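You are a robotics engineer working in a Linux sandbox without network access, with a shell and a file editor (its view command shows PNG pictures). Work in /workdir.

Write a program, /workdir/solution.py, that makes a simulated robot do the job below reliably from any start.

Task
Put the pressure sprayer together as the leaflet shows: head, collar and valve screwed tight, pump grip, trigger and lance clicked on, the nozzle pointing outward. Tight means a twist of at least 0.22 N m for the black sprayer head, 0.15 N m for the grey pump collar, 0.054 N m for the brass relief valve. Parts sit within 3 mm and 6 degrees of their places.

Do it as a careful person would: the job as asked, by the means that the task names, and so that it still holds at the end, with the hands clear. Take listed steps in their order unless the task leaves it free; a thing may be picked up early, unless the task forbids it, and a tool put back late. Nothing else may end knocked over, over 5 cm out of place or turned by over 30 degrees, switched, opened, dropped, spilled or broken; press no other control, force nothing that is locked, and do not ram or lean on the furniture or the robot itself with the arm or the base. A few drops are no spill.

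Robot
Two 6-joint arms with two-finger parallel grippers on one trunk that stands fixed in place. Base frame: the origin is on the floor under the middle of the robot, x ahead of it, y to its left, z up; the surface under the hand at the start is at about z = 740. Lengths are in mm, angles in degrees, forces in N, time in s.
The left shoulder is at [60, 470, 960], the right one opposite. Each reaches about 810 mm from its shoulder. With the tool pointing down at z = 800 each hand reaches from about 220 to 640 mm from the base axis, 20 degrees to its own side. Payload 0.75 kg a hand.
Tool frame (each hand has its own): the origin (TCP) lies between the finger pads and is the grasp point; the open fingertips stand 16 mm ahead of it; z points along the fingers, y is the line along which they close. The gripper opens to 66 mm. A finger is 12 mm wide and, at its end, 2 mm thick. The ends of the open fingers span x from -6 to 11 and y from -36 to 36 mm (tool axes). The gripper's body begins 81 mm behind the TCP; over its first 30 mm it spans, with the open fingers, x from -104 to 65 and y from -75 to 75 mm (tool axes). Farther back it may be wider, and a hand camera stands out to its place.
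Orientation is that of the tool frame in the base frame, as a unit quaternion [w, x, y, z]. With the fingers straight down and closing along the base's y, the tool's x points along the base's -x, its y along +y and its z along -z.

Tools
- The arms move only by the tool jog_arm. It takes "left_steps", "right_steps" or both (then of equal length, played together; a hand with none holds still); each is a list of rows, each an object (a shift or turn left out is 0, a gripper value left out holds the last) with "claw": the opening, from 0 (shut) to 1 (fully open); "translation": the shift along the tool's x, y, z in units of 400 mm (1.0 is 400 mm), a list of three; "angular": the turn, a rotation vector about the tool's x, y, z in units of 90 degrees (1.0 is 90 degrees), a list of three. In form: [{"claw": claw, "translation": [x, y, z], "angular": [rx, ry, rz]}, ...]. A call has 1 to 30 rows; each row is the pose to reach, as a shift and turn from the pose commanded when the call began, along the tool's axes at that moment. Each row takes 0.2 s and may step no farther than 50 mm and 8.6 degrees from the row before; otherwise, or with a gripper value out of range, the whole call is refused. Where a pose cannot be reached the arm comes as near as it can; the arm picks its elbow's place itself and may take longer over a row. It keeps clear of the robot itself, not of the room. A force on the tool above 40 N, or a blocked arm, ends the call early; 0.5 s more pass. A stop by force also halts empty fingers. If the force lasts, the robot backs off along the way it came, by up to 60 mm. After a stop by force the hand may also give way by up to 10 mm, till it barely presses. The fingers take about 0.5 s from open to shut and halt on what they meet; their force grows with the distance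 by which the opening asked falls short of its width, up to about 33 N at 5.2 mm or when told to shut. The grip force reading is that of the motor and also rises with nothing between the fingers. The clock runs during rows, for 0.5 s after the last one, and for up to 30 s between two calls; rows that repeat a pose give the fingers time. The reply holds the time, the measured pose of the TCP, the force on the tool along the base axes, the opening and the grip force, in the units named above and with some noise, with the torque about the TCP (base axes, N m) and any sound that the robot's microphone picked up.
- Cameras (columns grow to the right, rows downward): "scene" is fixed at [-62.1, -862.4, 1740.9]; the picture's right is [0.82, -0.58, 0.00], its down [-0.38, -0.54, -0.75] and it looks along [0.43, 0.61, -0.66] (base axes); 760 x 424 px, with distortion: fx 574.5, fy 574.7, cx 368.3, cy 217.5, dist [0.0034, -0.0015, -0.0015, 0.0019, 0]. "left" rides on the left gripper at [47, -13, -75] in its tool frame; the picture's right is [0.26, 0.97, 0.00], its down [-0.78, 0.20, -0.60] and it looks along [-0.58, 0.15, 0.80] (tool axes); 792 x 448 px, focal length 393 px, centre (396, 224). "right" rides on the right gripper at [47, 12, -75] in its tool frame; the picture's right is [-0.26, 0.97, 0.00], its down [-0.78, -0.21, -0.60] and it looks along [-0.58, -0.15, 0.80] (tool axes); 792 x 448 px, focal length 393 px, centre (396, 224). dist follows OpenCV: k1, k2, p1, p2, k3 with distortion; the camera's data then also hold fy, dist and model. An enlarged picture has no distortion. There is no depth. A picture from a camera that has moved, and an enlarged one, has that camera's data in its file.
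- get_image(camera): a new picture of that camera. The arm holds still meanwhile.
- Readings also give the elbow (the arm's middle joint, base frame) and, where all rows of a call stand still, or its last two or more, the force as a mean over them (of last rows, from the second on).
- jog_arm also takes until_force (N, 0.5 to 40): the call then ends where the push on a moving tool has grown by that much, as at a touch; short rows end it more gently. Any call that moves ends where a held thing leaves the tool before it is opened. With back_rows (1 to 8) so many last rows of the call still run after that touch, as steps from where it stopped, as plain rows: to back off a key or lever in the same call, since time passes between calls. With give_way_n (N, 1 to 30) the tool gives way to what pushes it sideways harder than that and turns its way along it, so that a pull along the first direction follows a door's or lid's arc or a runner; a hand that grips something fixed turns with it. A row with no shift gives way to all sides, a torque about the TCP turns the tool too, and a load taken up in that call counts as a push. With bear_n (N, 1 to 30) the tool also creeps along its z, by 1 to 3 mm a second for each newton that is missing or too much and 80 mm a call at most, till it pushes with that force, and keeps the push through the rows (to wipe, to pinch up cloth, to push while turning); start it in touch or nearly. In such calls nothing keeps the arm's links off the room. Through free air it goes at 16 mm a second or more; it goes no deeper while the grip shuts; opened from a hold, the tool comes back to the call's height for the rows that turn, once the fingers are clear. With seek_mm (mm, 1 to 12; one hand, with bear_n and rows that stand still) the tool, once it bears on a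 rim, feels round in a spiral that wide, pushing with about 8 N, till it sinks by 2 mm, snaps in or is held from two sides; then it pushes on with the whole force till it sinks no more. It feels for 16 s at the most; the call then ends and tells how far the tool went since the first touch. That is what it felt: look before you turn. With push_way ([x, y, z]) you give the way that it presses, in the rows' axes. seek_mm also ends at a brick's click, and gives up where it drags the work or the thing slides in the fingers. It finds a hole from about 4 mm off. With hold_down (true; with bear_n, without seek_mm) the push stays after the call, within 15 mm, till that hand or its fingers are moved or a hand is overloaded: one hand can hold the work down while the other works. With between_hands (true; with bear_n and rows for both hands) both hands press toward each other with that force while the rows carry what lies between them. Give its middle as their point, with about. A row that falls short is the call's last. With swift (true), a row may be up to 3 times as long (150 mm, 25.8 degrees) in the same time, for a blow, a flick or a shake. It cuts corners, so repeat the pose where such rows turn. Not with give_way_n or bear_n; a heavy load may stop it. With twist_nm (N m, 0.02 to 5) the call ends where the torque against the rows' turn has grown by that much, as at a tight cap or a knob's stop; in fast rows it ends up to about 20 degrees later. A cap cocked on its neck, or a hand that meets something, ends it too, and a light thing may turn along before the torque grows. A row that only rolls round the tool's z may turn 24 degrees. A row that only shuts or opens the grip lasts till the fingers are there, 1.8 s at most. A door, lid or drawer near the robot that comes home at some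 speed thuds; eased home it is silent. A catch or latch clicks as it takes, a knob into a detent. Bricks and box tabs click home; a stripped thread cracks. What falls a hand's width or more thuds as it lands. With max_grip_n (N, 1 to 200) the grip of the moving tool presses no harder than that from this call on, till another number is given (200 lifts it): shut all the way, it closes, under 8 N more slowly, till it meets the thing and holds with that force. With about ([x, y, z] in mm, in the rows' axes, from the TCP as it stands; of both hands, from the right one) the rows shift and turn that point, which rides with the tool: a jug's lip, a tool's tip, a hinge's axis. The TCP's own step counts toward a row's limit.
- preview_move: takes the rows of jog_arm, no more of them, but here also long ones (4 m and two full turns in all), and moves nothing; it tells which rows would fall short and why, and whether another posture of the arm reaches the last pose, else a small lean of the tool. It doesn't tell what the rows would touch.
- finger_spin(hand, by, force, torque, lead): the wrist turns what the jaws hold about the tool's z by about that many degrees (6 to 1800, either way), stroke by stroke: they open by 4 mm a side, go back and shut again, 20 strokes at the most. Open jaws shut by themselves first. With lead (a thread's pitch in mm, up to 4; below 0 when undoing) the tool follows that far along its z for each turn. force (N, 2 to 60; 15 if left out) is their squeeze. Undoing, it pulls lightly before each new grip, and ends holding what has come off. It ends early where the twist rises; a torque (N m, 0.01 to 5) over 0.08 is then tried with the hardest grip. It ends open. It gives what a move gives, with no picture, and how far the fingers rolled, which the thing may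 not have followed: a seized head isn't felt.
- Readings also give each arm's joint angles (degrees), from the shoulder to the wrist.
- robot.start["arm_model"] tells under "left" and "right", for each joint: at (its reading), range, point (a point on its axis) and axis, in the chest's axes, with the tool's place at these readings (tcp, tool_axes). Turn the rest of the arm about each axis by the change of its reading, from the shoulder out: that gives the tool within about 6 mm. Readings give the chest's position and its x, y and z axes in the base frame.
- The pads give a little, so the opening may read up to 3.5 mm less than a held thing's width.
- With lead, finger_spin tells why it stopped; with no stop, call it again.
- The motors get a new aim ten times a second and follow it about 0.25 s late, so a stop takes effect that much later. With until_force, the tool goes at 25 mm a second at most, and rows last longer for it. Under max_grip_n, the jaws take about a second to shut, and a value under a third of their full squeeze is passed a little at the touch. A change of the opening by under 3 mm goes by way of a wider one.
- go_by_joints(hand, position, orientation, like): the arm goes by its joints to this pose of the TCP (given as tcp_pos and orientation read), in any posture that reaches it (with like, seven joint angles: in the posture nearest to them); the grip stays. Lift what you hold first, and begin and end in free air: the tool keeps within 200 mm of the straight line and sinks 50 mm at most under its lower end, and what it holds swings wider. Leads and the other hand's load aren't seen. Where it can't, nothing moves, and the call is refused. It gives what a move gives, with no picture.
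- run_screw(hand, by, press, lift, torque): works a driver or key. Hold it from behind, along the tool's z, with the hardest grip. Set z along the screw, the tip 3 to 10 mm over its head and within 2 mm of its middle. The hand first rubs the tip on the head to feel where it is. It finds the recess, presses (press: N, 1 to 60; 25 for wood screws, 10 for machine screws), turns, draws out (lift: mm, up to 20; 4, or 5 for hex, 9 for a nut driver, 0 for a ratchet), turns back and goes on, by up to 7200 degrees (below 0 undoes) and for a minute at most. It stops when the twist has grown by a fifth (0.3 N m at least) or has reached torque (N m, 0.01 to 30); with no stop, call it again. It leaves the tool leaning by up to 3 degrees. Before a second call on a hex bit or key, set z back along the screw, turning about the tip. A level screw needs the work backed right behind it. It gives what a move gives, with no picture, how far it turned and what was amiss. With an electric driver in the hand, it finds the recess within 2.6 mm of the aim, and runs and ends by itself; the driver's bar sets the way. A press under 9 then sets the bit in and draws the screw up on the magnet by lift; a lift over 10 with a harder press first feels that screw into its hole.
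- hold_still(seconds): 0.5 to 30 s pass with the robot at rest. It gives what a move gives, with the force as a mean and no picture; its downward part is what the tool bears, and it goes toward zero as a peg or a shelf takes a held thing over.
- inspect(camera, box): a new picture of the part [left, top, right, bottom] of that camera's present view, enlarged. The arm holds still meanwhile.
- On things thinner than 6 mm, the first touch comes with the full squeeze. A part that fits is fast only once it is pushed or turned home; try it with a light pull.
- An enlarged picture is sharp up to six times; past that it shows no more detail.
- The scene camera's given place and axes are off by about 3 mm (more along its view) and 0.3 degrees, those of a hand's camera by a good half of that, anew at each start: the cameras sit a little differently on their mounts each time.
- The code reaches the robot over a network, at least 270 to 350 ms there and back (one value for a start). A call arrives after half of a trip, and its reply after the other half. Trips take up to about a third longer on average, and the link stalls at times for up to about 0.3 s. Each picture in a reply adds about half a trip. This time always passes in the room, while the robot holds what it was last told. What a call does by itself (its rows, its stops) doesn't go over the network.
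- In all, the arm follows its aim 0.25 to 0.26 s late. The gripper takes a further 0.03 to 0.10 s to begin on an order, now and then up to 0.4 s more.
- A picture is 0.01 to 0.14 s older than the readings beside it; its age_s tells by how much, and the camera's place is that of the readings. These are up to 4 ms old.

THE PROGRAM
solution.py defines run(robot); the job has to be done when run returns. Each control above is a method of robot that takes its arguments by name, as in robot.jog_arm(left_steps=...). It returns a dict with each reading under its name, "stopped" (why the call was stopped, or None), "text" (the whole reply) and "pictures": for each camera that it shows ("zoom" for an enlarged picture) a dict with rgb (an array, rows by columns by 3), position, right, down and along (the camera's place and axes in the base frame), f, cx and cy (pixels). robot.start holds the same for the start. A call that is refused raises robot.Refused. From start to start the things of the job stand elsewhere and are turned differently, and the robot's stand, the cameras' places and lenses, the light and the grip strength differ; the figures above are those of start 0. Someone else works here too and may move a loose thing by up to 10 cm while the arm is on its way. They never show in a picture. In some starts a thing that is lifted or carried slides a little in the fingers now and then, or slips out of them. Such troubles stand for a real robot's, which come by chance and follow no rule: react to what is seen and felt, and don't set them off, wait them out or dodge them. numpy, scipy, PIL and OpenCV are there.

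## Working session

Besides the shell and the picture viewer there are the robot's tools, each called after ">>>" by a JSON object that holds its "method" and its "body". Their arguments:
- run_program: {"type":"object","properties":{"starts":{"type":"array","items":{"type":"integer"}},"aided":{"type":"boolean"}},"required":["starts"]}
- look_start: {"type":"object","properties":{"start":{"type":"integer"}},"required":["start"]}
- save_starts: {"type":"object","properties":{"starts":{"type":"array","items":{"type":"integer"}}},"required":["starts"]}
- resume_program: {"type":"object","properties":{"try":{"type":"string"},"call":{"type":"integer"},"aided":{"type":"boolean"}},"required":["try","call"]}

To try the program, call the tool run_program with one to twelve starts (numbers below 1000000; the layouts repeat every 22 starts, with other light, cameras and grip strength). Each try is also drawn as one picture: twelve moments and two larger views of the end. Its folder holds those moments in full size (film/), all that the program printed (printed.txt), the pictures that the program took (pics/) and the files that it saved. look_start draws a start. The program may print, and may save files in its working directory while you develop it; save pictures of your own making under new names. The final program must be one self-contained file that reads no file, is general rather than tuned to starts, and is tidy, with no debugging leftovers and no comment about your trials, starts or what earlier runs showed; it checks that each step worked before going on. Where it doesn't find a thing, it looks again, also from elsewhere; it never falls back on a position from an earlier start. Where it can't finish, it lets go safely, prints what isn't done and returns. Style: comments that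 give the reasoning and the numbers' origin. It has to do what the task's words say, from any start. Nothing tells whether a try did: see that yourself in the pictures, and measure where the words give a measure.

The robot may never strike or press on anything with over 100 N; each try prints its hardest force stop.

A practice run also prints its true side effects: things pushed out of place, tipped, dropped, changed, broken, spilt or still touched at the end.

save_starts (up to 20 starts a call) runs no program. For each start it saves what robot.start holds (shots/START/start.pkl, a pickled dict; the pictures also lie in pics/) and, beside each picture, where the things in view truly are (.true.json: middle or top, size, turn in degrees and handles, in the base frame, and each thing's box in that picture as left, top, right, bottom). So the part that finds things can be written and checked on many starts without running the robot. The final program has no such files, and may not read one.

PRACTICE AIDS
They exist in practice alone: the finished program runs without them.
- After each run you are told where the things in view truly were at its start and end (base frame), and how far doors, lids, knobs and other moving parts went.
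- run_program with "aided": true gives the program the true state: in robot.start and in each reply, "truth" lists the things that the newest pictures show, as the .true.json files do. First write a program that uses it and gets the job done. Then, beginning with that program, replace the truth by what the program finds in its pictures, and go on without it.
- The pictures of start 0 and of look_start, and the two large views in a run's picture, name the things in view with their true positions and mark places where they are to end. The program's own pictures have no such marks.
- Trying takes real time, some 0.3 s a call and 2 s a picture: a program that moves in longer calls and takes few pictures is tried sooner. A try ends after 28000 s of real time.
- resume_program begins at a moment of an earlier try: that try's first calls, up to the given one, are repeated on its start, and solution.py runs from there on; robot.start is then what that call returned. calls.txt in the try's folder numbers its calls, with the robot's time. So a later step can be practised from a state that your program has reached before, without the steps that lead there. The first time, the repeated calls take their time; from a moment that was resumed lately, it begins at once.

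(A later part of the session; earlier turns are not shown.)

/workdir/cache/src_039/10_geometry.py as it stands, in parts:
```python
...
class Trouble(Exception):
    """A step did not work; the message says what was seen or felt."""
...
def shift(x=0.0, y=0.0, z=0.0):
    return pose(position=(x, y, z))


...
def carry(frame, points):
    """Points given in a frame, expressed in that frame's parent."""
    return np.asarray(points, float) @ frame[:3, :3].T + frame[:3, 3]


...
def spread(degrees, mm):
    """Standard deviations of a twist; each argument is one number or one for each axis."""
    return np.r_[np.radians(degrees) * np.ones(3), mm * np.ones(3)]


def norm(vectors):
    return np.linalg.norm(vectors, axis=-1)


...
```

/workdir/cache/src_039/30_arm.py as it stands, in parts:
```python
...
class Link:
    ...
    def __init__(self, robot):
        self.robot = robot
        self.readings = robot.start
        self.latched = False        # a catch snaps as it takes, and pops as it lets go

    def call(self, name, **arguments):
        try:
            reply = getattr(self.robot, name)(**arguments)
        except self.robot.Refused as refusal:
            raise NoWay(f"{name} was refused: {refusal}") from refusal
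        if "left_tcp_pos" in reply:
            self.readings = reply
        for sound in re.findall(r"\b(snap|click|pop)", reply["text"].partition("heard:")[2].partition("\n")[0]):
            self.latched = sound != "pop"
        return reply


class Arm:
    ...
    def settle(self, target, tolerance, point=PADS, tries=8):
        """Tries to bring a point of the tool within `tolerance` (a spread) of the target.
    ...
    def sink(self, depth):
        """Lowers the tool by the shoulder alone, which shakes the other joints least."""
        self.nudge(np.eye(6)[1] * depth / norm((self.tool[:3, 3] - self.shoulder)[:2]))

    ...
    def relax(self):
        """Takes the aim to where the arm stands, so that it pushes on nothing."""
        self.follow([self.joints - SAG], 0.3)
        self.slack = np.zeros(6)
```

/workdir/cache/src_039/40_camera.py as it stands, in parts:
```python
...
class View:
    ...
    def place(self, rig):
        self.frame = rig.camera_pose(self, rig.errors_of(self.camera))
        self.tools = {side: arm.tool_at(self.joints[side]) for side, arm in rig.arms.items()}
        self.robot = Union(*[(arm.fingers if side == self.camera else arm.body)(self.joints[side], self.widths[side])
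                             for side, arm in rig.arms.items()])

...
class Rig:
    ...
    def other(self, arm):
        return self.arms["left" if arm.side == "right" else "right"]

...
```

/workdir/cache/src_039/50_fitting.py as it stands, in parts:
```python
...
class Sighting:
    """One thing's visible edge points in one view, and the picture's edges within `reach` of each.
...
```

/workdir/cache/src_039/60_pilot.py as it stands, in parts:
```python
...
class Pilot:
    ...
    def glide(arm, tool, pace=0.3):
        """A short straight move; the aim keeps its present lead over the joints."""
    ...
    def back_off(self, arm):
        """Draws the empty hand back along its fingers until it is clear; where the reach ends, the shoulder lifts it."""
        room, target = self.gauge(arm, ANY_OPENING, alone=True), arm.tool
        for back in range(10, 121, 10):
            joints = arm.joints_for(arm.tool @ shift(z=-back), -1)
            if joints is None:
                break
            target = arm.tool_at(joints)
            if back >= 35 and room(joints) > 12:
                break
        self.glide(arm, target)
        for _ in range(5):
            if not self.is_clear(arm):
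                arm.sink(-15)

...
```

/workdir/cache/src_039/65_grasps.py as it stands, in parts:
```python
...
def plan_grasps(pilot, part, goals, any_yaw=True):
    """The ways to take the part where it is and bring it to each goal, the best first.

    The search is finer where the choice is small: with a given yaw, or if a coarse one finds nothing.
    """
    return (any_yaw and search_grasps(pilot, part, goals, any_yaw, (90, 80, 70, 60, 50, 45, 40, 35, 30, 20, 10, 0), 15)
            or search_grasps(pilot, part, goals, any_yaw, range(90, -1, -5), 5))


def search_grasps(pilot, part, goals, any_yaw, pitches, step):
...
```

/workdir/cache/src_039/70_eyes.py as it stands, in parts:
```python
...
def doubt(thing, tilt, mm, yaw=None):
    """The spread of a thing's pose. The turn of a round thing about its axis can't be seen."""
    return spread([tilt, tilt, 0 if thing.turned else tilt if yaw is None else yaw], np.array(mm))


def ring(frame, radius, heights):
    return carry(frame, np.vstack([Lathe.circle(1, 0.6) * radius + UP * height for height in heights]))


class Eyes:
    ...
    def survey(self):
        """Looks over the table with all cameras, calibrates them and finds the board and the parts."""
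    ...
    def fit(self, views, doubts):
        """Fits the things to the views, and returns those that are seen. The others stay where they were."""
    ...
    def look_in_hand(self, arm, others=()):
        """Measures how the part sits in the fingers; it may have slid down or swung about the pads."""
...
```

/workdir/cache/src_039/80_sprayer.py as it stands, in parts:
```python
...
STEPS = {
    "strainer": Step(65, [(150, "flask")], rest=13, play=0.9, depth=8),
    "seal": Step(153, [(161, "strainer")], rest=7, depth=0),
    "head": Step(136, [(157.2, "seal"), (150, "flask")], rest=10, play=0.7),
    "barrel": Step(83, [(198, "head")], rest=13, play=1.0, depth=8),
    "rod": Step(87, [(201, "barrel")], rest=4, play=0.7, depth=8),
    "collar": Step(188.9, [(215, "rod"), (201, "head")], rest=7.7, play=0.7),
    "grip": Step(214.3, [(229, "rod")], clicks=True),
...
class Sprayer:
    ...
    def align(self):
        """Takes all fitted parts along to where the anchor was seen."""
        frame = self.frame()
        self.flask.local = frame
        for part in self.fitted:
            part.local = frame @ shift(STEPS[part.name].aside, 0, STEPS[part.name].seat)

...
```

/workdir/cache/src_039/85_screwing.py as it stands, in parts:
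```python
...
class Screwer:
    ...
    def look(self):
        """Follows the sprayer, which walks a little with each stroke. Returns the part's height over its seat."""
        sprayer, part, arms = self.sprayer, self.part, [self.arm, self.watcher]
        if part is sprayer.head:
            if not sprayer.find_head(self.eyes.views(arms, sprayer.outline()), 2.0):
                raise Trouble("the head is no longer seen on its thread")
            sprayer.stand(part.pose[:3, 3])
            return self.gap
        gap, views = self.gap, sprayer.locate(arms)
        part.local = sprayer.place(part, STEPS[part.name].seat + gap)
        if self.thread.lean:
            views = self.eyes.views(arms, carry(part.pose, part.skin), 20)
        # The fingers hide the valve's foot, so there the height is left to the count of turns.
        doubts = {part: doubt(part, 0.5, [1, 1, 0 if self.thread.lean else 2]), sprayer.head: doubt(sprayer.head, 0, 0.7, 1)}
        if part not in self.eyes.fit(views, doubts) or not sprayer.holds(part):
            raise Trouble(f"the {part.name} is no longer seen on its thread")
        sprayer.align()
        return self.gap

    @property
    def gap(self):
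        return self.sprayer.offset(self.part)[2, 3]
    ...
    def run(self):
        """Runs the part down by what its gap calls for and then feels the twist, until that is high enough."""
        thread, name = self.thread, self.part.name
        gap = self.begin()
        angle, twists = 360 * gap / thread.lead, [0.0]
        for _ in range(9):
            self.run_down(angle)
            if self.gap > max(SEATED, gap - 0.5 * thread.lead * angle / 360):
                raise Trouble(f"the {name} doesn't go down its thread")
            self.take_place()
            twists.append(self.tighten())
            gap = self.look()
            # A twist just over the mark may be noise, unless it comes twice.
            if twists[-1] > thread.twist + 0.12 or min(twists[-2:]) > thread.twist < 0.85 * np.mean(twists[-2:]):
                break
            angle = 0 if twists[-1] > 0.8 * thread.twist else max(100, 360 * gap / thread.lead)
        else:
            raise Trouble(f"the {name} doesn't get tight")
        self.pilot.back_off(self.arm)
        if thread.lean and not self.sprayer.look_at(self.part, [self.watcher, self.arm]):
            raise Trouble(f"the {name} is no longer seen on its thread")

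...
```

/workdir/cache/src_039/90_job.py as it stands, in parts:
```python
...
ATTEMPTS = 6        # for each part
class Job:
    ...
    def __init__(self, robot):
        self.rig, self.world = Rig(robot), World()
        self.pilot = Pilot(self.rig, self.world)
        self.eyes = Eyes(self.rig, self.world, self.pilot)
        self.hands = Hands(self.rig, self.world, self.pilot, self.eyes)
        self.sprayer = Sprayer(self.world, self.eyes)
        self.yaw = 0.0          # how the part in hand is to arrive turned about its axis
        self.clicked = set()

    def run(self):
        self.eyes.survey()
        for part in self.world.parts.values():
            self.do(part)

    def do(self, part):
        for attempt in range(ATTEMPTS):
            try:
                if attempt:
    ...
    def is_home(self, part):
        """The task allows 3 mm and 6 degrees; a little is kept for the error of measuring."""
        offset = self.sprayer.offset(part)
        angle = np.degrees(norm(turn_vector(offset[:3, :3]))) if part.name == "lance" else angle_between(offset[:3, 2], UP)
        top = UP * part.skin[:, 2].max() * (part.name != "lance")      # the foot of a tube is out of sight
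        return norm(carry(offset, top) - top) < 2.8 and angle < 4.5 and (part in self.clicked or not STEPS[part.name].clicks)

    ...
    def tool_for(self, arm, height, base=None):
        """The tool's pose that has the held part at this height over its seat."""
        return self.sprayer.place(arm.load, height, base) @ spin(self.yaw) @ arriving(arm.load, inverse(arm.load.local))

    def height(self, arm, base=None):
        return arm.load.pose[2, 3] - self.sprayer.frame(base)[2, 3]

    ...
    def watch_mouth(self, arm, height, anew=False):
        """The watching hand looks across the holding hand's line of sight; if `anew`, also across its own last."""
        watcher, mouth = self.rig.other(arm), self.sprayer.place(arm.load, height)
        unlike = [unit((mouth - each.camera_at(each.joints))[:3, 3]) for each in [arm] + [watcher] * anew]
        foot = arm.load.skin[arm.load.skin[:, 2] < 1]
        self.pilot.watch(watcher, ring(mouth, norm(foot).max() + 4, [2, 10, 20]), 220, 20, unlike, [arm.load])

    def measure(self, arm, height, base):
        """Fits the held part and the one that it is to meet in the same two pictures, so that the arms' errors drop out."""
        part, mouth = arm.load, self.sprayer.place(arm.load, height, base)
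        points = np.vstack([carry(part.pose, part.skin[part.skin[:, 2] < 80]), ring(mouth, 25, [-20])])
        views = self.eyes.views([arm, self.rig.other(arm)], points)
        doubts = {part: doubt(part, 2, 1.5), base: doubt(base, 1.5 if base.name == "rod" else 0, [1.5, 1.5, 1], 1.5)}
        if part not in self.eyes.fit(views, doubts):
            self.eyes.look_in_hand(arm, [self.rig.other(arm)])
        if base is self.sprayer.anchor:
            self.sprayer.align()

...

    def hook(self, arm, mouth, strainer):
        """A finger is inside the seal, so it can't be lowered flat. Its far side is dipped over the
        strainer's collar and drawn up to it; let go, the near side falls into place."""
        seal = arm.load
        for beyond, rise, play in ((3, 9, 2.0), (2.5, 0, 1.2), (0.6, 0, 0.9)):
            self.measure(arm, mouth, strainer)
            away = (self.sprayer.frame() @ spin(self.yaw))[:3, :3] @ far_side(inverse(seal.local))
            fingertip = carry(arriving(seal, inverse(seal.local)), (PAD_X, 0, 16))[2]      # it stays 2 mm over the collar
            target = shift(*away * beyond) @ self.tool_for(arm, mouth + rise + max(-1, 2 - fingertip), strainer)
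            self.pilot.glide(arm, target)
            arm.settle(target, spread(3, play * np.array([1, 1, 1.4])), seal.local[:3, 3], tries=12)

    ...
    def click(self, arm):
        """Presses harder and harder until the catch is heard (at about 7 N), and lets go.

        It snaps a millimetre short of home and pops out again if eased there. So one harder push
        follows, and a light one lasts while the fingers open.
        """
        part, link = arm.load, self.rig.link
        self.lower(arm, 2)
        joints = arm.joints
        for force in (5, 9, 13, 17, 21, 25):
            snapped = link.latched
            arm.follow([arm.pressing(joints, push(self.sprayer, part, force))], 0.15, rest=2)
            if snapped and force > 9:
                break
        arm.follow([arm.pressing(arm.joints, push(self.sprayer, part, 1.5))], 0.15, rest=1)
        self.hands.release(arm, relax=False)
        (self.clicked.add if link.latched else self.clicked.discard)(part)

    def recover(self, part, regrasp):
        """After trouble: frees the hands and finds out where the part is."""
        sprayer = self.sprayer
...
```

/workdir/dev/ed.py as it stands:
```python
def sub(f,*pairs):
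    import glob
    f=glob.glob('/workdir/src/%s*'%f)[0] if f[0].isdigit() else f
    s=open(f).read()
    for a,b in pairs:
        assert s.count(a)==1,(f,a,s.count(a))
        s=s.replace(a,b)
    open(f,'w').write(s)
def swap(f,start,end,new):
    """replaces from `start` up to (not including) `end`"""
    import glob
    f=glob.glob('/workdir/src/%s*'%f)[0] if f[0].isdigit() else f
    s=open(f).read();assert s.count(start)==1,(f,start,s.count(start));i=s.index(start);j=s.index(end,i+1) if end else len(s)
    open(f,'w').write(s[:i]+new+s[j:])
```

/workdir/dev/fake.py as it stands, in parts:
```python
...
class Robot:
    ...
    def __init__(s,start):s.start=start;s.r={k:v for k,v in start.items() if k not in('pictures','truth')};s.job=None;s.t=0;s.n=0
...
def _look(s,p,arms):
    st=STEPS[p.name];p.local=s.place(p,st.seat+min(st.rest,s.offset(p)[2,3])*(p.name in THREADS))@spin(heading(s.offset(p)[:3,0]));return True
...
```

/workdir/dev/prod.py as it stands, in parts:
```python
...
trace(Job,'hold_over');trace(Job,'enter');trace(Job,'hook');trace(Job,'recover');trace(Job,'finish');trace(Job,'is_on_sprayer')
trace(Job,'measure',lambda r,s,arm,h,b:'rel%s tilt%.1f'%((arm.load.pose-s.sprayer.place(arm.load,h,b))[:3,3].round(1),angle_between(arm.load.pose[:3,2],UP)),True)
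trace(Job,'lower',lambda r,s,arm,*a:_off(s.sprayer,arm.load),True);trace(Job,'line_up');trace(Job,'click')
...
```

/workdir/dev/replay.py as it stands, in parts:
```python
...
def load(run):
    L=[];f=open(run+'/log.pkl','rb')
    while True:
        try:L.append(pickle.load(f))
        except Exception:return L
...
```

View /workdir/v/a.png

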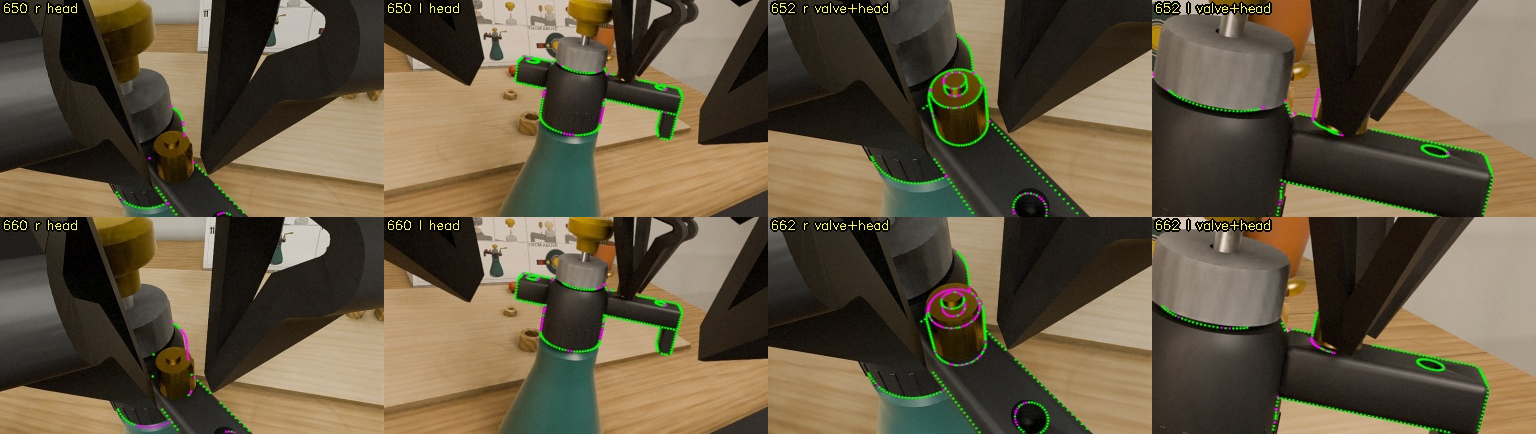

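```bash
cd /workdir; cat > /tmp/e4.py <<'E'
from ed import *
sub('80',('''[(215, "rod"), (201, "head")]''','''[(215, "rod"), (201, "barrel")]'''))
swap('90','    def measure(self','    def hook(self','''    def measure(self, arm, height, base, sides=1):
        """Fits the held part and those that it is to meet in the same pictures, so that the arms' errors drop out.

        One picture tells the distance to some 3 mm only. So the watching hand looks from a second
        place if fewer than `sides` cameras see both parts.
        """
        part, watcher = arm.load, self.rig.other(arm)
        points = np.vstack([carry(part.pose, part.skin[part.skin[:, 2] < 80]), ring(self.sprayer.place(part, height, base), 25, [-20])])
        views = self.eyes.views([arm, watcher], points)
        if sum(len(Sighting(view, base, self.world.things, 1.2).points) > 25 for view in views) < sides:
            self.watch_mouth(arm, height, anew=True)
            views += self.eyes.views([watcher], points)
        bases = [self.world.parts[name] for mouth, name in STEPS[part.name].mouths if mouth <= height]
        doubts = {each: doubt(each, 1.5 if each.name == "rod" else 0, [1.5, 1.5, 1], 1.5) for each in bases}
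        if part not in self.eyes.fit(views, {part: doubt(part, 2, 1.5), **doubts}):
            self.eyes.look_in_hand(arm, [watcher])
        if base is self.sprayer.anchor:
            self.sprayer.align()

    def enter(self, arm, mouth, base):
        """Centres the part just over a mouth and sinks it; if it lands on the rim, lifts it and tries again."""
        part, step = arm.load, STEPS[arm.load.name]
        for attempt in range(6):
            if attempt:
                arm.relax()
                self.pilot.glide(arm, self.tool_for(arm, mouth + 8, base))      # friction takes up to 4 mm of a lift
            elif abs(self.height(arm, base) - mouth - 3) > 3:
                self.pilot.glide(arm, self.tool_for(arm, mouth + 5, base))
            self.measure(arm, mouth, base, sides=3 if attempt else 2)
            arm.settle(self.tool_for(arm, mouth + 2, base), spread(1.8, np.array([step.play, step.play, 1.8])),
                       part.local[:3, 3], tries=25)
            goal = mouth - step.depth
            for _ in range(int((self.height(arm, base) - goal + 3) / 2.5) + 1):
                arm.sink(2.5)
                if self.height(arm, base) < goal or arm.touching:
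                    break
            self.measure(arm, mouth, base)
            if self.height(arm, base) < goal + 1 and norm((part.pose - self.sprayer.place(part, mouth, base))[:2, 3]) < 3:
                return
        raise Trouble(f"the {part.name} keeps landing on the {base.name}")

''')
sub('90',('''        self.clicked = set()

    def run(self):
        self.eyes.survey()
        for part in self.world.parts.values():
            self.do(part)

    def do(self, part):
        for attempt in range(ATTEMPTS):
''','''        self.clicked = set()    # the parts whose catches were heard to take
        self.doubted = set()    # those of them that may have popped since

    def run(self):
        self.eyes.survey()
        for part in self.world.parts.values():
            self.do(part)
        if self.rig.link.pops:      # some catch let go during a later step, so each is pressed once more
            self.doubted = set(self.clicked)
            for part in [part for part in self.sprayer.fitted if part in self.doubted]:
                self.sprayer.fitted.remove(part)
                self.do(part, first_attempt=1)

    def do(self, part, first_attempt=0):
        for attempt in range(first_attempt, ATTEMPTS):
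'''),
('''(part in self.clicked or not STEPS[part.name].clicks)''','''(part in self.clicked - self.doubted or not STEPS[part.name].clicks)'''),
('''        joints = arm.joints
        for force in (5,''','''        joints, pops = arm.joints, link.pops
        for force in (5,'''),
('''        (self.clicked.add if link.latched else self.clicked.discard)(part)
''','''        (self.clicked.add if link.latched else self.clicked.discard)(part)
        self.doubted.discard(part)
        link.pops = pops
'''))
sub('30',('''        self.latched = False        # a catch snaps as it takes, and pops as it lets go
''','''        self.latched = False        # a catch snaps as it takes, and pops as it lets go
        self.pops = 0
'''),('''            self.latched = sound != "pop"
''','''            self.latched = sound != "pop"
            self.pops += sound == "pop"
'''))
sub('65',('''    The search is finer where the choice is small: with a given yaw, or if a coarse one finds nothing.
''','''    The search is finer where the choice is small: for the lance, or if a coarse one finds nothing.
'''),('''    return (any_yaw and search_grasps(pilot, part, goals, any_yaw, (90, 80, 70, 60, 50, 45, 40, 35, 30, 20, 10, 0), 15)
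''','''    return (part.name != "lance" and search_grasps(pilot, part, goals, any_yaw, (90, 80, 70, 60, 50, 45, 40, 35, 30, 20, 10, 0), 15)
'''))
sub('75',('''[:40:4]''','''[:120:4]'''))
sub('85',('''        # The fingers hide the valve's foot, so there the height is left to the count of turns.
        doubts = {part: doubt(part, 0.5, [1, 1, 0 if self.thread.lean else 2]), sprayer.head: doubt(sprayer.head, 0, 0.7, 1)}
''','''        doubts = {part: doubt(part, 0.5, [1, 1, 2]), sprayer.head: doubt(sprayer.head, 0, 0.7, 1)}
'''),('''        sprayer.align()
        return self.gap
''','''        sprayer.align()
        if self.thread.lean:        # the fingers hide the valve's foot, so its height is left to the count of turns
            part.local = shift(z=gap - self.gap) @ part.local
        return self.gap
'''),
('''        for _ in range(9):
''','''        for _ in range(11):
'''),
('''            # A twist just over the mark may be noise, unless it comes twice.
            if twists[-1] > thread.twist + 0.12 or min(twists[-2:]) > thread.twist < 0.85 * np.mean(twists[-2:]):
                break
            angle = 0 if twists[-1] > 0.8 * thread.twist else max(100, 360 * gap / thread.lead)
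''','''            # A mean twist errs by 0.03 N m, so one just over the mark has to come three times.
            if twists[-1] > thread.twist + 0.15 or min(twists[-3:]) > thread.twist < 0.7 * np.mean(twists[-3:]):
                break
            angle = 40 if twists[-1] > thread.twist else max(100, 360 * gap / thread.lead)
'''))
E
./py /tmp/e4.py; ./build dev/prod.py; cat dev/t_lying.py; (./py dev/fake.py a 3 > /tmp/a.txt &  ./py dev/fake.py b 21 > /tmp/b.txt; wait); cat /tmp/a.txt /tmp/b.txt
```

```text
import sys;sys.argv=['x','l'+sys.argv[1]]+sys.argv[1:]
src=open('/workdir/dev/fake.py').read();exec(src[:src.index("if __name__")])
rng=np.random.default_rng(int(sys.argv[2]))
for name in sys.argv[4:]:
  res=[]
  for k in range(int(sys.argv[3])):
    n=int(rng.integers(22));job=make(n);W=job.world;sp=job.sprayer;names=list(W.parts);p=W.parts[name]
    if name!='flask':
        sp.flask.local=shift(W.board.local[0,3]-260,rng.uniform(-80,60),740)
        for m in names[1:names.index(name)]:W.parts[m].local=sp.place(W.parts[m],STEPS[m].seat)@spin(rng.uniform(0,360));sp.add(W.parts[m])
    rests=p.rests(10);tilts=sorted({round(r[2,2],1) for r in rests}-{1.0});t=tilts[k%len(tilts)];rests=[r for r in rests if round(r[2,2],1)==t]
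    spots=job.hands.free_spots(p,blend(p.pose,sp.flask.pose,rng.uniform(0,1))[:3,3]+np.r_[rng.normal(0,60,2),0]);p.local=shift(*spots[0])@rests[rng.integers(len(rests))]
    d='%s t%.0f h%.0f'%(p.centre[:2].round(),angle_between(p.pose[:3,2],UP),heading(p.pose[:3,2]));say('CASE',name,n,d);t0=time.process_time();n0=_st['t']
    try:job.stand_flask() if name=='flask' else job.bring(p);res.append('ok%d(%.0f)'%(angle_between([0,(1-t*t)**.5,t],UP),time.process_time()-t0))
    except Trouble as e:res.append('\n   FAIL %d %s %s (%.0f)\n'%(n,d,e,time.process_time()-t0))
  builtins.print(name,*res,flush=True)
3 t67 cpu3 [290. -30.] ['Traceback (most recent call last):\n  File "/workdir/dev/fake.py", line 58, in <module>\n    for p in job.world.parts.values():_do(job,p)\n                                      ~~~^^^^^^^\n  File "/workdir/solution.py", line 2361, in do\n    return self.stand_flask() if part is self.sprayer.flask else self.fit_on(part)\n                                                                 ~~~~~~~~~~~^^^^^^\n  File "/workdir/solution.py", line 2408, in fit_on\n    self.check(part, self.bring(part))\n                     ~~~~~~~~~~^^^^^^\n  File "/workdir/solution.py", line 2446, in bring\n    (self.hook if part.name == "seal" else self.enter)(arm, height, self.world.parts[base])\n    ~~~~~~~~~~~~~~~~~~~~~~~~~~~~~~~~~~~~~~~~~~~~~~~~~~^^^^^^^^^^^^^^^^^^^^^^^^^^^^^^^^^^^^^\n  File "/workdir/solution.py", line 2788, in g\n    try:r=f(*a,**k)\n          ~^^^^^^^^\n  File "/workdir/solution.py", line 2544, in enter\n    self.measure(arm, mouth, base, sides=3 if attempt else 2)\n    ~~~~~~~~~~~~^^^^^^^^^^^^^^^^^^^^^^^^^^^^^^^^^^^^^^^^^^^^^\n  File "/workdir/solution.py", line 2788, in g\n    try:r=f(*a,**k)\n          ~^^^^^^^^\n  File "/workdir/solution.py", line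 2525, in measure\n    if sum(len(Sighting(view, base, self.world.things, 1.2).points) > 25 for view in views) < sides:\n       ~~~^^^^^^^^^^^^^^^^^^^^^^^^^^^^^^^^^^^^^^^^^^^^^^^^^^^^^^^^^^^^^^^^^^^^^^^^^^^^^^^^^\n  File "/workdir/solution.py", line 2525, in <genexpr>\n    if sum(len(Sighting(view, base, self.world.things, 1.2).points) > 25 for view in views) < sides:\n               ~~~~~~~~^^^^^^^^^^^^^^^^^^^^^^^^^^^^^^^^^^^^\n  File "/workdir/solution.py", line 1015, in __init__\n    eye = view.frame[:3, 3]\n          ^^^^^^^^^^\nAttributeError: \'NoneType\' object has no attribute \'frame\'\n']
21 t62 cpu3 [340.  50.] ['Traceback (most recent call last):\n  File "/workdir/dev/fake.py", line 58, in <module>\n    for p in job.world.parts.values():_do(job,p)\n                                      ~~~^^^^^^^\n  File "/workdir/solution.py", line 2361, in do\n    return self.stand_flask() if part is self.sprayer.flask else self.fit_on(part)\n                                                                 ~~~~~~~~~~~^^^^^^\n  File "/workdir/solution.py", line 2408, in fit_on\n    self.check(part, self.bring(part))\n                     ~~~~~~~~~~^^^^^^\n  File "/workdir/solution.py", line 2446, in bring\n    (self.hook if part.name == "seal" else self.enter)(arm, height, self.world.parts[base])\n    ~~~~~~~~~~~~~~~~~~~~~~~~~~~~~~~~~~~~~~~~~~~~~~~~~~^^^^^^^^^^^^^^^^^^^^^^^^^^^^^^^^^^^^^\n  File "/workdir/solution.py", line 2788, in g\n    try:r=f(*a,**k)\n          ~^^^^^^^^\n  File "/workdir/solution.py", line 2544, in enter\n    self.measure(arm, mouth, base, sides=3 if attempt else 2)\n    ~~~~~~~~~~~~^^^^^^^^^^^^^^^^^^^^^^^^^^^^^^^^^^^^^^^^^^^^^\n  File "/workdir/solution.py", line 2788, in g\n    try:r=f(*a,**k)\n          ~^^^^^^^^\n  File "/workdir/solution.py", line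 2525, in measure\n    if sum(len(Sighting(view, base, self.world.things, 1.2).points) > 25 for view in views) < sides:\n       ~~~^^^^^^^^^^^^^^^^^^^^^^^^^^^^^^^^^^^^^^^^^^^^^^^^^^^^^^^^^^^^^^^^^^^^^^^^^^^^^^^^^\n  File "/workdir/solution.py", line 2525, in <genexpr>\n    if sum(len(Sighting(view, base, self.world.things, 1.2).points) > 25 for view in views) < sides:\n               ~~~~~~~~^^^^^^^^^^^^^^^^^^^^^^^^^^^^^^^^^^^^\n  File "/workdir/solution.py", line 1015, in __init__\n    eye = view.frame[:3, 3]\n          ^^^^^^^^^^\nAttributeError: \'NoneType\' object has no attribute \'frame\'\n']
```

```bash
cd /workdir; ./py -c "
from ed import *
sub('dev/fake.py',('def _look(s,p,arms):','class Sighting:\n    def __init__(s,*a):s.points=[0]*30\ndef _look(s,p,arms):'))"; (./py dev/fake.py a 3 > /tmp/a.txt &  ./py dev/fake.py b 21 > /tmp/b.txt; wait); cut -c1-600 /tmp/a.txt /tmp/b.txt; rm -rf cache/src_040; cp -r src cache/src_040
```

```text
3 t72 cpu3 [290. -30.] ['Traceback (most recent call last):\n  File "/workdir/dev/fake.py", line 60, in <module>\n    for p in job.world.parts.values():_do(job,p)\n                                      ~~~^^^^^^^\n  File "/workdir/solution.py", line 2361, in do\n    return self.stand_flask() if part is self.sprayer.flask else self.fit_on(part)\n                                                                 ~~~~~~~~~~~^^^^^^\n  File "/workdir/solution.py", line 2408, in fit_on\n    self.check(part, self.bring(part))\n                     ~~~~~~~~~~^^^^^^\n  File "/workdir/solution.py", line 2
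21 t67 cpu3 [340.  50.] ['Traceback (most recent call last):\n  File "/workdir/dev/fake.py", line 60, in <module>\n    for p in job.world.parts.values():_do(job,p)\n                                      ~~~^^^^^^^\n  File "/workdir/solution.py", line 2361, in do\n    return self.stand_flask() if part is self.sprayer.flask else self.fit_on(part)\n                                                                 ~~~~~~~~~~~^^^^^^\n  File "/workdir/solution.py", line 2408, in fit_on\n    self.check(part, self.bring(part))\n                     ~~~~~~~~~~^^^^^^\n  File "/workdir/solution.py", line 
```

```bash
cd /workdir; tail -c 300 /tmp/a.txt; sed -i "s/lambda r,s,arm,h,b:'rel/lambda r,s,arm,h,b,**k:'rel/" dev/prod.py; ./build dev/prod.py; (./py dev/fake.py a 3 > /tmp/a.txt &  ./py dev/fake.py b 21 > /tmp/b.txt; wait); tail -c 300 /tmp/a.txt /tmp/b.txt
```

```text
n    ~~~~~~~~~~~~^^^^^^^^^^^^^^^^^^^^^^^^^^^^^^^^^^^^^^^^^^^^^\n  File "/workdir/solution.py", line 2793, in g\n    _depth[0]-=1;x=after(r,*a,**k) if after else \'\';dt=time.process_time()-t0\n                   ~~~~~^^^^^^^^^^\nTypeError: <lambda>() got an unexpected keyword argument \'sides\'\n']
==> /tmp/a.txt <==
3 t904 cpu58 [290. -30.] []

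==> /tmp/b.txt <==
21 t983 cpu111 [340.  50.] []
```

>>> {"method": "run_program", "body": {"starts": [110,111,112,114,115,117,121,126,128,129,130,131], "aided": true}}

```text
start 110: the program ran to its end; ended at 1984 s after 1098 calls; force stops 0; side effects: none; picture: runs/040_start110/film.png
truly, at the start (base frame, mm): teal sprayer flask middle [446.0, 37.0, 824.0], turned -162.0 degrees; white strainer tube middle [355.0, -130.0, 759.0], turned 61.0 degrees; red neck seal middle [471.0, 232.0, 759.0], turned -90.0 degrees; brass pump barrel middle [686.0, 148.0, 808.0], turned -175.0 degrees; piston rod middle [474.0, -128.0, 820.0], turned -90.0 degrees; black sprayer head middle [527.0, 416.0, 780.0], turned 173.0 degrees; grey pump collar middle [672.0, -152.0, 758.0], turned -77.0 degrees; yellow pump grip middle [541.0, -71.0, 764.0], turned 121.0 degrees; brass relief valve middle [519.0, -231.0, 761.0], turned 78.0 degrees; red thumb trigger middle [418.0, -300.0, 760.0], turned -129.0 degrees; brass spray lance middle [585.0, -322.0, 789.0], turned -90.0 degrees; sprayer kit board middle [563.0, 3.0, 776.0], turned -90.0 degrees
truly, at the end (base frame, mm): teal sprayer flask middle [300.0, 25.0, 815.0], turned -144.0 degrees; red neck seal middle [300.0, 25.0, 895.0], turned 77.0 degrees; brass pump barrel middle [300.0, 25.0, 882.0], turned 103.0 degrees; piston rod middle [300.0, 25.0, 898.0], turned -71.0 degrees; black sprayer head middle [293.0, 41.0, 907.0], turned -68.0 degrees; grey pump collar middle [300.0, 25.0, 937.0], turned 143.0 degrees; yellow pump grip middle [300.0, 25.0, 969.0], turned -158.0 degrees; brass relief valve middle [285.0, 62.0, 925.0], turned -52.0 degrees; red thumb trigger middle [273.0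, 90.0, 924.0], turned 76.0 degrees; brass spray lance middle [324.0, -36.0, 945.0], turned -68.0 degrees

start 111: the program ran to its end; ended at 1986 s after 1093 calls; force stops 0; side effects: none; picture: runs/040_start111/film.png
truly, at the start (base frame, mm): teal sprayer flask middle [486.0, 43.0, 824.0], turned -66.0 degrees; white strainer tube middle [512.0, 429.0, 797.0], turned 64.0 degrees; red neck seal middle [470.0, 270.0, 759.0], turned -90.0 degrees; brass pump barrel middle [590.0, 378.0, 808.0], turned 150.0 degrees; piston rod middle [470.0, -90.0, 820.0], turned -90.0 degrees; black sprayer head middle [617.0, 183.0, 780.0], turned 157.0 degrees; grey pump collar middle [386.0, 162.0, 754.0], turned 158.0 degrees; yellow pump grip middle [309.0, -132.0, 755.0], turned -14.0 degrees; brass relief valve middle [478.0, -359.0, 761.0], turned -57.0 degrees; red thumb trigger middle [657.0, -86.0, 760.0], turned -86.0 degrees; brass spray lance middle [580.0, -285.0, 789.0], turned -90.0 degrees; sprayer kit board middle [560.0, 40.0, 776.0], turned -90.0 degrees
truly, at the end (base frame, mm): teal sprayer flask middle [283.0, 2.0, 815.0], turned -115.0 degrees; white strainer tube middle [283.0, 2.0, 853.0], turned 28.0 degrees; red neck seal middle [282.0, 2.0, 895.0], turned -84.0 degrees; brass pump barrel middle [283.0, 2.0, 882.0], turned 146.0 degrees; black sprayer head middle [268.0, 12.0, 907.0], turned -34.0 degrees; grey pump collar middle [283.0, 2.0, 937.0], turned 99.0 degrees; yellow pump grip middle [283.0, 3.0, 969.0], turned -170.0 degrees; brass relief valve middle [250.0, 25.0, 925.0], turned -47.0 degrees; red thumb trigger middle [225.0, 42.0, 924.0], turned -157.0 degrees; brass spray lance middle [338.0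, -35.0, 945.0], turned -33.0 degrees

start 112: the program ran to its end; ended at 1802 s after 1005 calls; force stops 0; side effects: none; picture: runs/040_start112/film.png
truly, at the start (base frame, mm): teal sprayer flask middle [469.0, -71.0, 824.0], turned -17.0 degrees; white strainer tube middle [461.0, 357.0, 797.0], turned 133.0 degrees; red neck seal middle [470.0, 170.0, 759.0], turned -90.0 degrees; brass pump barrel middle [675.0, 143.0, 808.0], turned -137.0 degrees; piston rod middle [470.0, -190.0, 820.0], turned -90.0 degrees; black sprayer head middle [637.0, -30.0, 780.0], turned 22.0 degrees; grey pump collar middle [544.0, -200.0, 758.0], turned 161.0 degrees; yellow pump grip middle [493.0, -331.0, 764.0], turned 78.0 degrees; brass relief valve middle [377.0, -14.0, 752.0], turned 40.0 degrees; red thumb trigger middle [516.0, -407.0, 760.0], turned 115.0 degrees; brass spray lance middle [580.0, -385.0, 789.0], turned -90.0 degrees; sprayer kit board middle [560.0, -60.0, 776.0], turned -90.0 degrees
truly, at the end (base frame, mm): teal sprayer flask middle [291.0, 110.0, 815.0], turned 107.0 degrees; white strainer tube middle [291.0, 110.0, 853.0], turned 179.0 degrees; red neck seal middle [291.0, 110.0, 895.0], turned 32.0 degrees; brass pump barrel middle [291.0, 110.0, 882.0], turned -68.0 degrees; piston rod middle [291.0, 110.0, 898.0], turned 112.0 degrees; black sprayer head middle [293.0, 128.0, 907.0], turned -97.0 degrees; grey pump collar middle [291.0, 110.0, 937.0], turned 158.0 degrees; yellow pump grip middle [291.0, 110.0, 970.0], turned -20.0 degrees; brass relief valve middle [295.0, 150.0, 925.0], turned -162.0 degrees; red thumb trigger middle [299.0, 180.0, 924.0], turned 13.0 degrees; brass spray lance middle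 [283.0, 44.0, 945.0], turned -96.0 degrees

start 114: the program ran to its end; ended at 2047 s after 1226 calls; force stops 0; side effects: none; picture: runs/040_start114/film.png
truly, at the start (base frame, mm): teal sprayer flask middle [498.0, 153.0, 824.0], turned 62.0 degrees; white strainer tube middle [314.0, 152.0, 788.0], turned -94.0 degrees; red neck seal middle [470.0, 270.0, 759.0], turned -90.0 degrees; brass pump barrel middle [526.0, 403.0, 808.0], turned -56.0 degrees; piston rod middle [470.0, -90.0, 820.0], turned -90.0 degrees; black sprayer head middle [613.0, 0.0, 780.0], turned 144.0 degrees; grey pump collar middle [396.0, -318.0, 756.0], turned 64.0 degrees; yellow pump grip middle [644.0, -242.0, 764.0], turned -109.0 degrees; brass relief valve middle [417.0, -144.0, 761.0], turned 24.0 degrees; red thumb trigger middle [480.0, -311.0, 760.0], turned 166.0 degrees; brass spray lance middle [580.0, -285.0, 789.0], turned -90.0 degrees; sprayer kit board middle [560.0, 40.0, 776.0], turned -90.0 degrees
truly, at the end (base frame, mm): teal sprayer flask middle [275.0, -19.0, 815.0], turned -57.0 degrees; red neck seal middle [276.0, -19.0, 895.0], turned -133.0 degrees; brass pump barrel middle [276.0, -19.0, 882.0], turned -90.0 degrees; piston rod middle [276.0, -18.0, 898.0], turned -135.0 degrees; black sprayer head middle [293.0, -15.0, 907.0], turned -169.0 degrees; grey pump collar middle [275.0, -19.0, 937.0], turned 34.0 degrees; yellow pump grip middle [276.0, -18.0, 970.0], turned -21.0 degrees; brass relief valve middle [315.0, -11.0, 925.0], turned -175.0 degrees; red thumb trigger middle [344.0, -5.0, 924.0], turned 173.0 degrees; brass spray lance middle [211.0, -31.0, 945.0], turned -169.0 degrees; sprayer kit board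 middle [560.0, 40.0, 776.0], turned -90.0 degrees

start 115: the program ran to its end; ended at 1872 s after 1097 calls; force stops 0; side effects: none; picture: runs/040_start115/film.png
truly, at the start (base frame, mm): teal sprayer flask middle [575.0, -55.0, 824.0], turned 175.0 degrees; white strainer tube middle [632.0, 371.0, 797.0], turned 136.0 degrees; red neck seal middle [520.0, 220.0, 759.0], turned -90.0 degrees; brass pump barrel middle [594.0, 207.0, 808.0], turned -23.0 degrees; piston rod middle [520.0, -140.0, 820.0], turned -90.0 degrees; black sprayer head middle [627.0, 89.0, 780.0], turned 177.0 degrees; grey pump collar middle [424.0, -32.0, 749.0], turned 141.0 degrees; yellow pump grip middle [335.0, -186.0, 755.0], turned 77.0 degrees; brass relief valve middle [458.0, 92.0, 761.0], turned 65.0 degrees; red thumb trigger middle [683.0, -253.0, 760.0], turned -5.0 degrees; brass spray lance middle [630.0, -335.0, 789.0], turned -90.0 degrees
truly, at the end (base frame, mm): teal sprayer flask middle [342.0, 96.0, 815.0], turned 161.0 degrees; white strainer tube middle [342.0, 96.0, 853.0], turned -150.0 degrees; red neck seal middle [342.0, 96.0, 895.0], turned 14.0 degrees; brass pump barrel middle [342.0, 97.0, 882.0], turned -2.0 degrees; piston rod middle [342.0, 97.0, 898.0], turned -52.0 degrees; black sprayer head middle [349.0, 113.0, 907.0], turned -116.0 degrees; grey pump collar middle [342.0, 96.0, 937.0], turned 28.0 degrees; yellow pump grip middle [342.0, 97.0, 969.0], turned -128.0 degrees; brass relief valve middle [359.0, 133.0, 925.0], turned 113.0 degrees; red thumb trigger middle [372.0, 160.0, 924.0], turned -105.0 degrees; brass spray lance middle [313.0, 37.0, 945.0], turned -115.0 degrees

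start 117: the program ran to its end; ended at 1787 s after 994 calls; force stops 0; side effects: none; picture: runs/040_start117/film.png
truly, at the start (base frame, mm): teal sprayer flask middle [456.0, 69.0, 824.0], turned 70.0 degrees; white strainer tube middle [431.0, 409.0, 797.0], turned 111.0 degrees; red neck seal middle [452.0, 260.0, 759.0], turned -88.0 degrees; brass pump barrel middle [534.0, 430.0, 808.0], turned 94.0 degrees; piston rod middle [462.0, -100.0, 820.0], turned -88.0 degrees; black sprayer head middle [628.0, 132.0, 780.0], turned 178.0 degrees; grey pump collar middle [429.0, -40.0, 758.0], turned -92.0 degrees; yellow pump grip middle [672.0, -76.0, 764.0], turned -59.0 degrees; brass relief valve middle [609.0, -241.0, 761.0], turned 179.0 degrees; red thumb trigger middle [617.0, -110.0, 760.0], turned -43.0 degrees; brass spray lance middle [577.0, -292.0, 789.0], turned -88.0 degrees; sprayer kit board middle [548.0, 32.0, 776.0], turned -88.0 degrees
truly, at the end (base frame, mm): teal sprayer flask middle [278.0, -18.0, 815.0], turned -179.0 degrees; red neck seal middle [278.0, -18.0, 895.0], turned 107.0 degrees; piston rod middle [278.0, -18.0, 898.0], turned 76.0 degrees; black sprayer head middle [277.0, -36.0, 907.0], turned 87.0 degrees; grey pump collar middle [278.0, -18.0, 937.0], turned -138.0 degrees; yellow pump grip middle [278.0, -18.0, 969.0], turned -131.0 degrees; brass relief valve middle [276.0, -58.0, 925.0], turned 25.0 degrees; red thumb trigger middle [274.0, -87.0, 924.0], turned 14.0 degrees; brass spray lance middle [282.0, 48.0, 945.0], turned 86.0 degrees

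start 121: the program ran to its end; ended at 1656 s after 997 calls; force stops 0; side effects: none; picture: runs/040_start121/film.png
truly, at the start (base frame, mm): teal sprayer flask middle [568.0, 69.0, 824.0], turned 13.0 degrees; white strainer tube middle [677.0, 288.0, 797.0], turned -68.0 degrees; red neck seal middle [470.0, 270.0, 759.0], turned -90.0 degrees; brass pump barrel middle [324.0, 172.0, 799.0], turned 17.0 degrees; piston rod middle [470.0, -90.0, 820.0], turned -90.0 degrees; black sprayer head middle [534.0, 456.0, 780.0], turned -26.0 degrees; grey pump collar middle [429.0, 37.0, 758.0], turned 139.0 degrees; yellow pump grip middle [516.0, -49.0, 764.0], turned 74.0 degrees; brass relief valve middle [637.0, -109.0, 761.0], turned 77.0 degrees; red thumb trigger middle [514.0, -230.0, 760.0], turned 58.0 degrees; brass spray lance middle [580.0, -285.0, 789.0], turned -90.0 degrees; sprayer kit board middle [560.0, 40.0, 776.0], turned -90.0 degrees
truly, at the end (base frame, mm): teal sprayer flask middle [266.0, -47.0, 815.0], turned 165.0 degrees; white strainer tube middle [266.0, -47.0, 853.0], turned 61.0 degrees; red neck seal middle [266.0, -48.0, 895.0], turned 153.0 degrees; brass pump barrel middle [266.0, -47.0, 882.0], turned -27.0 degrees; piston rod middle [266.0, -47.0, 898.0], turned -142.0 degrees; black sprayer head middle [259.0, -30.0, 907.0], turned -69.0 degrees; grey pump collar middle [266.0, -47.0, 937.0], turned -151.0 degrees; yellow pump grip middle [266.0, -47.0, 970.0], turned 82.0 degrees; brass relief valve middle [251.0, -10.0, 925.0], turned 7.0 degrees; red thumb trigger middle [240.0, 18.0, 924.0], turned 139.0 degrees; brass spray lance middle [290.0, -108.0, 945.0], turned -67.0 degrees

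start 126: the program ran to its end; ended at 1762 s after 1001 calls; force stops 0; side effects: none; picture: runs/040_start126/film.png
truly, at the start (base frame, mm): teal sprayer flask middle [533.0, 43.0, 824.0], turned -78.0 degrees; white strainer tube middle [653.0, 12.0, 797.0], turned 110.0 degrees; red neck seal middle [470.0, 170.0, 759.0], turned -90.0 degrees; brass pump barrel middle [539.0, 163.0, 808.0], turned -20.0 degrees; piston rod middle [470.0, -190.0, 820.0], turned -90.0 degrees; black sprayer head middle [584.0, 331.0, 780.0], turned -134.0 degrees; grey pump collar middle [640.0, -98.0, 758.0], turned 178.0 degrees; yellow pump grip middle [310.0, -290.0, 755.0], turned -156.0 degrees; brass relief valve middle [424.0, -119.0, 761.0], turned -25.0 degrees; red thumb trigger middle [628.0, -170.0, 760.0], turned 178.0 degrees; brass spray lance middle [580.0, -385.0, 789.0], turned -90.0 degrees
truly, at the end (base frame, mm): teal sprayer flask middle [291.0, -92.0, 815.0], turned -45.0 degrees; white strainer tube middle [291.0, -92.0, 853.0], turned -171.0 degrees; red neck seal middle [292.0, -92.0, 895.0], turned 74.0 degrees; brass pump barrel middle [291.0, -91.0, 882.0], turned 101.0 degrees; piston rod middle [291.0, -91.0, 898.0], turned 71.0 degrees; black sprayer head middle [276.0, -102.0, 907.0], turned 38.0 degrees; grey pump collar middle [291.0, -92.0, 937.0], turned -174.0 degrees; yellow pump grip middle [291.0, -91.0, 969.0], turned 106.0 degrees; brass relief valve middle [259.0, -116.0, 925.0], turned -63.0 degrees; red thumb trigger middle [235.0, -134.0, 924.0], turned 178.0 degrees; brass spray lance middle [343.0, -51.0, 945.0], turned 38.0 degrees

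start 128: the program ran to its end; ended at 1997 s after 1059 calls; force stops 0; side effects: none; picture: runs/040_start128/film.png
truly, at the start (base frame, mm): teal sprayer flask middle [520.0, 57.0, 824.0], turned 7.0 degrees; white strainer tube middle [417.0, 349.0, 797.0], turned 7.0 degrees; red neck seal middle [472.0, 203.0, 759.0], turned -91.0 degrees; brass pump barrel middle [653.0, 38.0, 808.0], turned -47.0 degrees; piston rod middle [467.0, -157.0, 820.0], turned -91.0 degrees; black sprayer head middle [707.0, 191.0, 780.0], turned 157.0 degrees; grey pump collar middle [390.0, -61.0, 755.0], turned 98.0 degrees; yellow pump grip middle [677.0, -139.0, 764.0], turned -66.0 degrees; brass relief valve middle [408.0, -184.0, 761.0], turned 119.0 degrees; red thumb trigger middle [665.0, -363.0, 760.0], turned -112.0 degrees; brass spray lance middle [574.0, -353.0, 789.0], turned -91.0 degrees; sprayer kit board middle [559.0, -28.0, 776.0], turned -91.0 degrees
truly, at the end (base frame, mm): teal sprayer flask middle [307.0, 27.0, 815.0], turned 37.0 degrees; white strainer tube middle [307.0, 27.0, 853.0], turned -58.0 degrees; red neck seal middle [307.0, 27.0, 895.0], turned 79.0 degrees; brass pump barrel middle [307.0, 27.0, 882.0], turned -11.0 degrees; piston rod middle [307.0, 27.0, 898.0], turned -82.0 degrees; black sprayer head middle [301.0, 44.0, 907.0], turned -68.0 degrees; grey pump collar middle [307.0, 27.0, 937.0], turned -98.0 degrees; yellow pump grip middle [307.0, 27.0, 970.0], turned 56.0 degrees; brass relief valve middle [292.0, 64.0, 925.0], turned -53.0 degrees; red thumb trigger middle [281.0, 92.0, 924.0], turned 120.0 degrees; brass spray lance middle [331.0, -34.0, 945.0], turned -69.0 degrees

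start 129: the program ran to its end; ended at 2360 s after 1530 calls; force stops 0; side effects: none; picture: runs/040_start129/film.png
truly, at the start (base frame, mm): teal sprayer flask middle [368.0, -190.0, 820.0], turned -41.0 degrees; white strainer tube middle [408.0, 93.0, 797.0], turned -144.0 degrees; red neck seal middle [474.0, 184.0, 759.0], turned -90.0 degrees; brass pump barrel middle [665.0, 41.0, 808.0], turned -53.0 degrees; piston rod middle [473.0, -176.0, 820.0], turned -90.0 degrees; black sprayer head middle [614.0, 234.0, 780.0], turned -119.0 degrees; grey pump collar middle [393.0, -79.0, 755.0], turned 170.0 degrees; yellow pump grip middle [647.0, -240.0, 764.0], turned 153.0 degrees; brass relief valve middle [601.0, -135.0, 761.0], turned -177.0 degrees; red thumb trigger middle [439.0, -384.0, 760.0], turned 90.0 degrees; brass spray lance middle [583.0, -371.0, 789.0], turned -90.0 degrees; sprayer kit board middle [563.0, -46.0, 776.0], turned -90.0 degrees
truly, at the end (base frame, mm): teal sprayer flask middle [352.0, -43.0, 815.0], turned 137.0 degrees; red neck seal middle [351.0, -43.0, 895.0], turned 87.0 degrees; brass pump barrel middle [352.0, -42.0, 882.0], turned 2.0 degrees; black sprayer head middle [344.0, -59.0, 907.0], turned 63.0 degrees; grey pump collar middle [352.0, -43.0, 937.0], turned 10.0 degrees; yellow pump grip middle [351.0, -43.0, 969.0], turned 144.0 degrees; brass relief valve middle [334.0, -79.0, 925.0], turned -144.0 degrees; red thumb trigger middle [320.0, -105.0, 924.0], turned 77.0 degrees; brass spray lance middle [382.0, 16.0, 945.0], turned 63.0 degrees

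start 130: the program ran to its end; ended at 1717 s after 998 calls; force stops 0; side effects: none; picture: runs/040_start130/film.png
truly, at the start (base frame, mm): teal sprayer flask middle [380.0, -8.0, 822.0], turned 11.0 degrees; white strainer tube middle [680.0, 61.0, 797.0], turned 165.0 degrees; red neck seal middle [467.0, 240.0, 759.0], turned -90.0 degrees; brass pump barrel middle [452.0, 325.0, 808.0], turned 26.0 degrees; piston rod middle [468.0, -120.0, 820.0], turned -90.0 degrees; black sprayer head middle [608.0, 368.0, 780.0], turned -104.0 degrees; grey pump collar middle [520.0, -289.0, 758.0], turned -151.0 degrees; yellow pump grip middle [531.0, -180.0, 764.0], turned -96.0 degrees; brass relief valve middle [431.0, 92.0, 761.0], turned -171.0 degrees; red thumb trigger middle [612.0, -32.0, 760.0], turned -104.0 degrees; brass spray lance middle [578.0, -315.0, 789.0], turned -90.0 degrees; sprayer kit board middle [558.0, 11.0, 776.0], turned -90.0 degrees
truly, at the end (base frame, mm): teal sprayer flask middle [278.0, -38.0, 815.0], turned 141.0 degrees; white strainer tube middle [278.0, -38.0, 853.0], turned -14.0 degrees; red neck seal middle [278.0, -38.0, 895.0], turned 165.0 degrees; brass pump barrel middle [278.0, -38.0, 882.0], turned -42.0 degrees; piston rod middle [278.0, -38.0, 898.0], turned -178.0 degrees; black sprayer head middle [291.0, -26.0, 907.0], turned -140.0 degrees; grey pump collar middle [278.0, -38.0, 937.0], turned 14.0 degrees; yellow pump grip middle [278.0, -38.0, 970.0], turned -71.0 degrees; red thumb trigger middle [331.0, 7.0, 924.0], turned 11.0 degrees; brass spray lance middle [227.0, -81.0, 945.0], turned -140.0 degrees

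start 131: the program ran to its end; ended at 1639 s after 917 calls; force stops 0; side effects: none; picture: runs/040_start131/film.png
truly, at the start (base frame, mm): teal sprayer flask middle [633.0, 311.0, 824.0], turned 101.0 degrees; white strainer tube middle [471.0, 352.0, 797.0], turned -31.0 degrees; red neck seal middle [520.0, 270.0, 759.0], turned -90.0 degrees; brass pump barrel middle [493.0, 446.0, 808.0], turned -48.0 degrees; piston rod middle [520.0, -90.0, 820.0], turned -90.0 degrees; black sprayer head middle [703.0, 95.0, 780.0], turned -122.0 degrees; grey pump collar middle [440.0, -151.0, 755.0], turned -176.0 degrees; yellow pump grip middle [467.0, -40.0, 764.0], turned -24.0 degrees; brass relief valve middle [481.0, 93.0, 761.0], turned 67.0 degrees; red thumb trigger middle [714.0, -306.0, 760.0], turned -32.0 degrees; brass spray lance middle [630.0, -285.0, 789.0], turned -90.0 degrees; sprayer kit board middle [610.0, 40.0, 776.0], turned -90.0 degrees
truly, at the end (base frame, mm): teal sprayer flask middle [345.0, 62.0, 815.0], turned 11.0 degrees; white strainer tube middle [345.0, 62.0, 853.0], turned 11.0 degrees; red neck seal middle [344.0, 62.0, 895.0], turned 107.0 degrees; brass pump barrel middle [345.0, 62.0, 882.0], turned 175.0 degrees; piston rod middle [345.0, 62.0, 898.0], turned 87.0 degrees; black sprayer head middle [346.0, 80.0, 907.0], turned -91.0 degrees; grey pump collar middle [345.0, 62.0, 937.0], turned 50.0 degrees; yellow pump grip middle [345.0, 62.0, 969.0], turned -99.0 degrees; brass relief valve middle [346.0, 102.0, 925.0], turned 17.0 degrees; red thumb trigger middle [347.0, 132.0, 924.0], turned 161.0 degrees; brass spray lance middle [343.0, -4.0, 945.0], turned -93.0 degrees
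```

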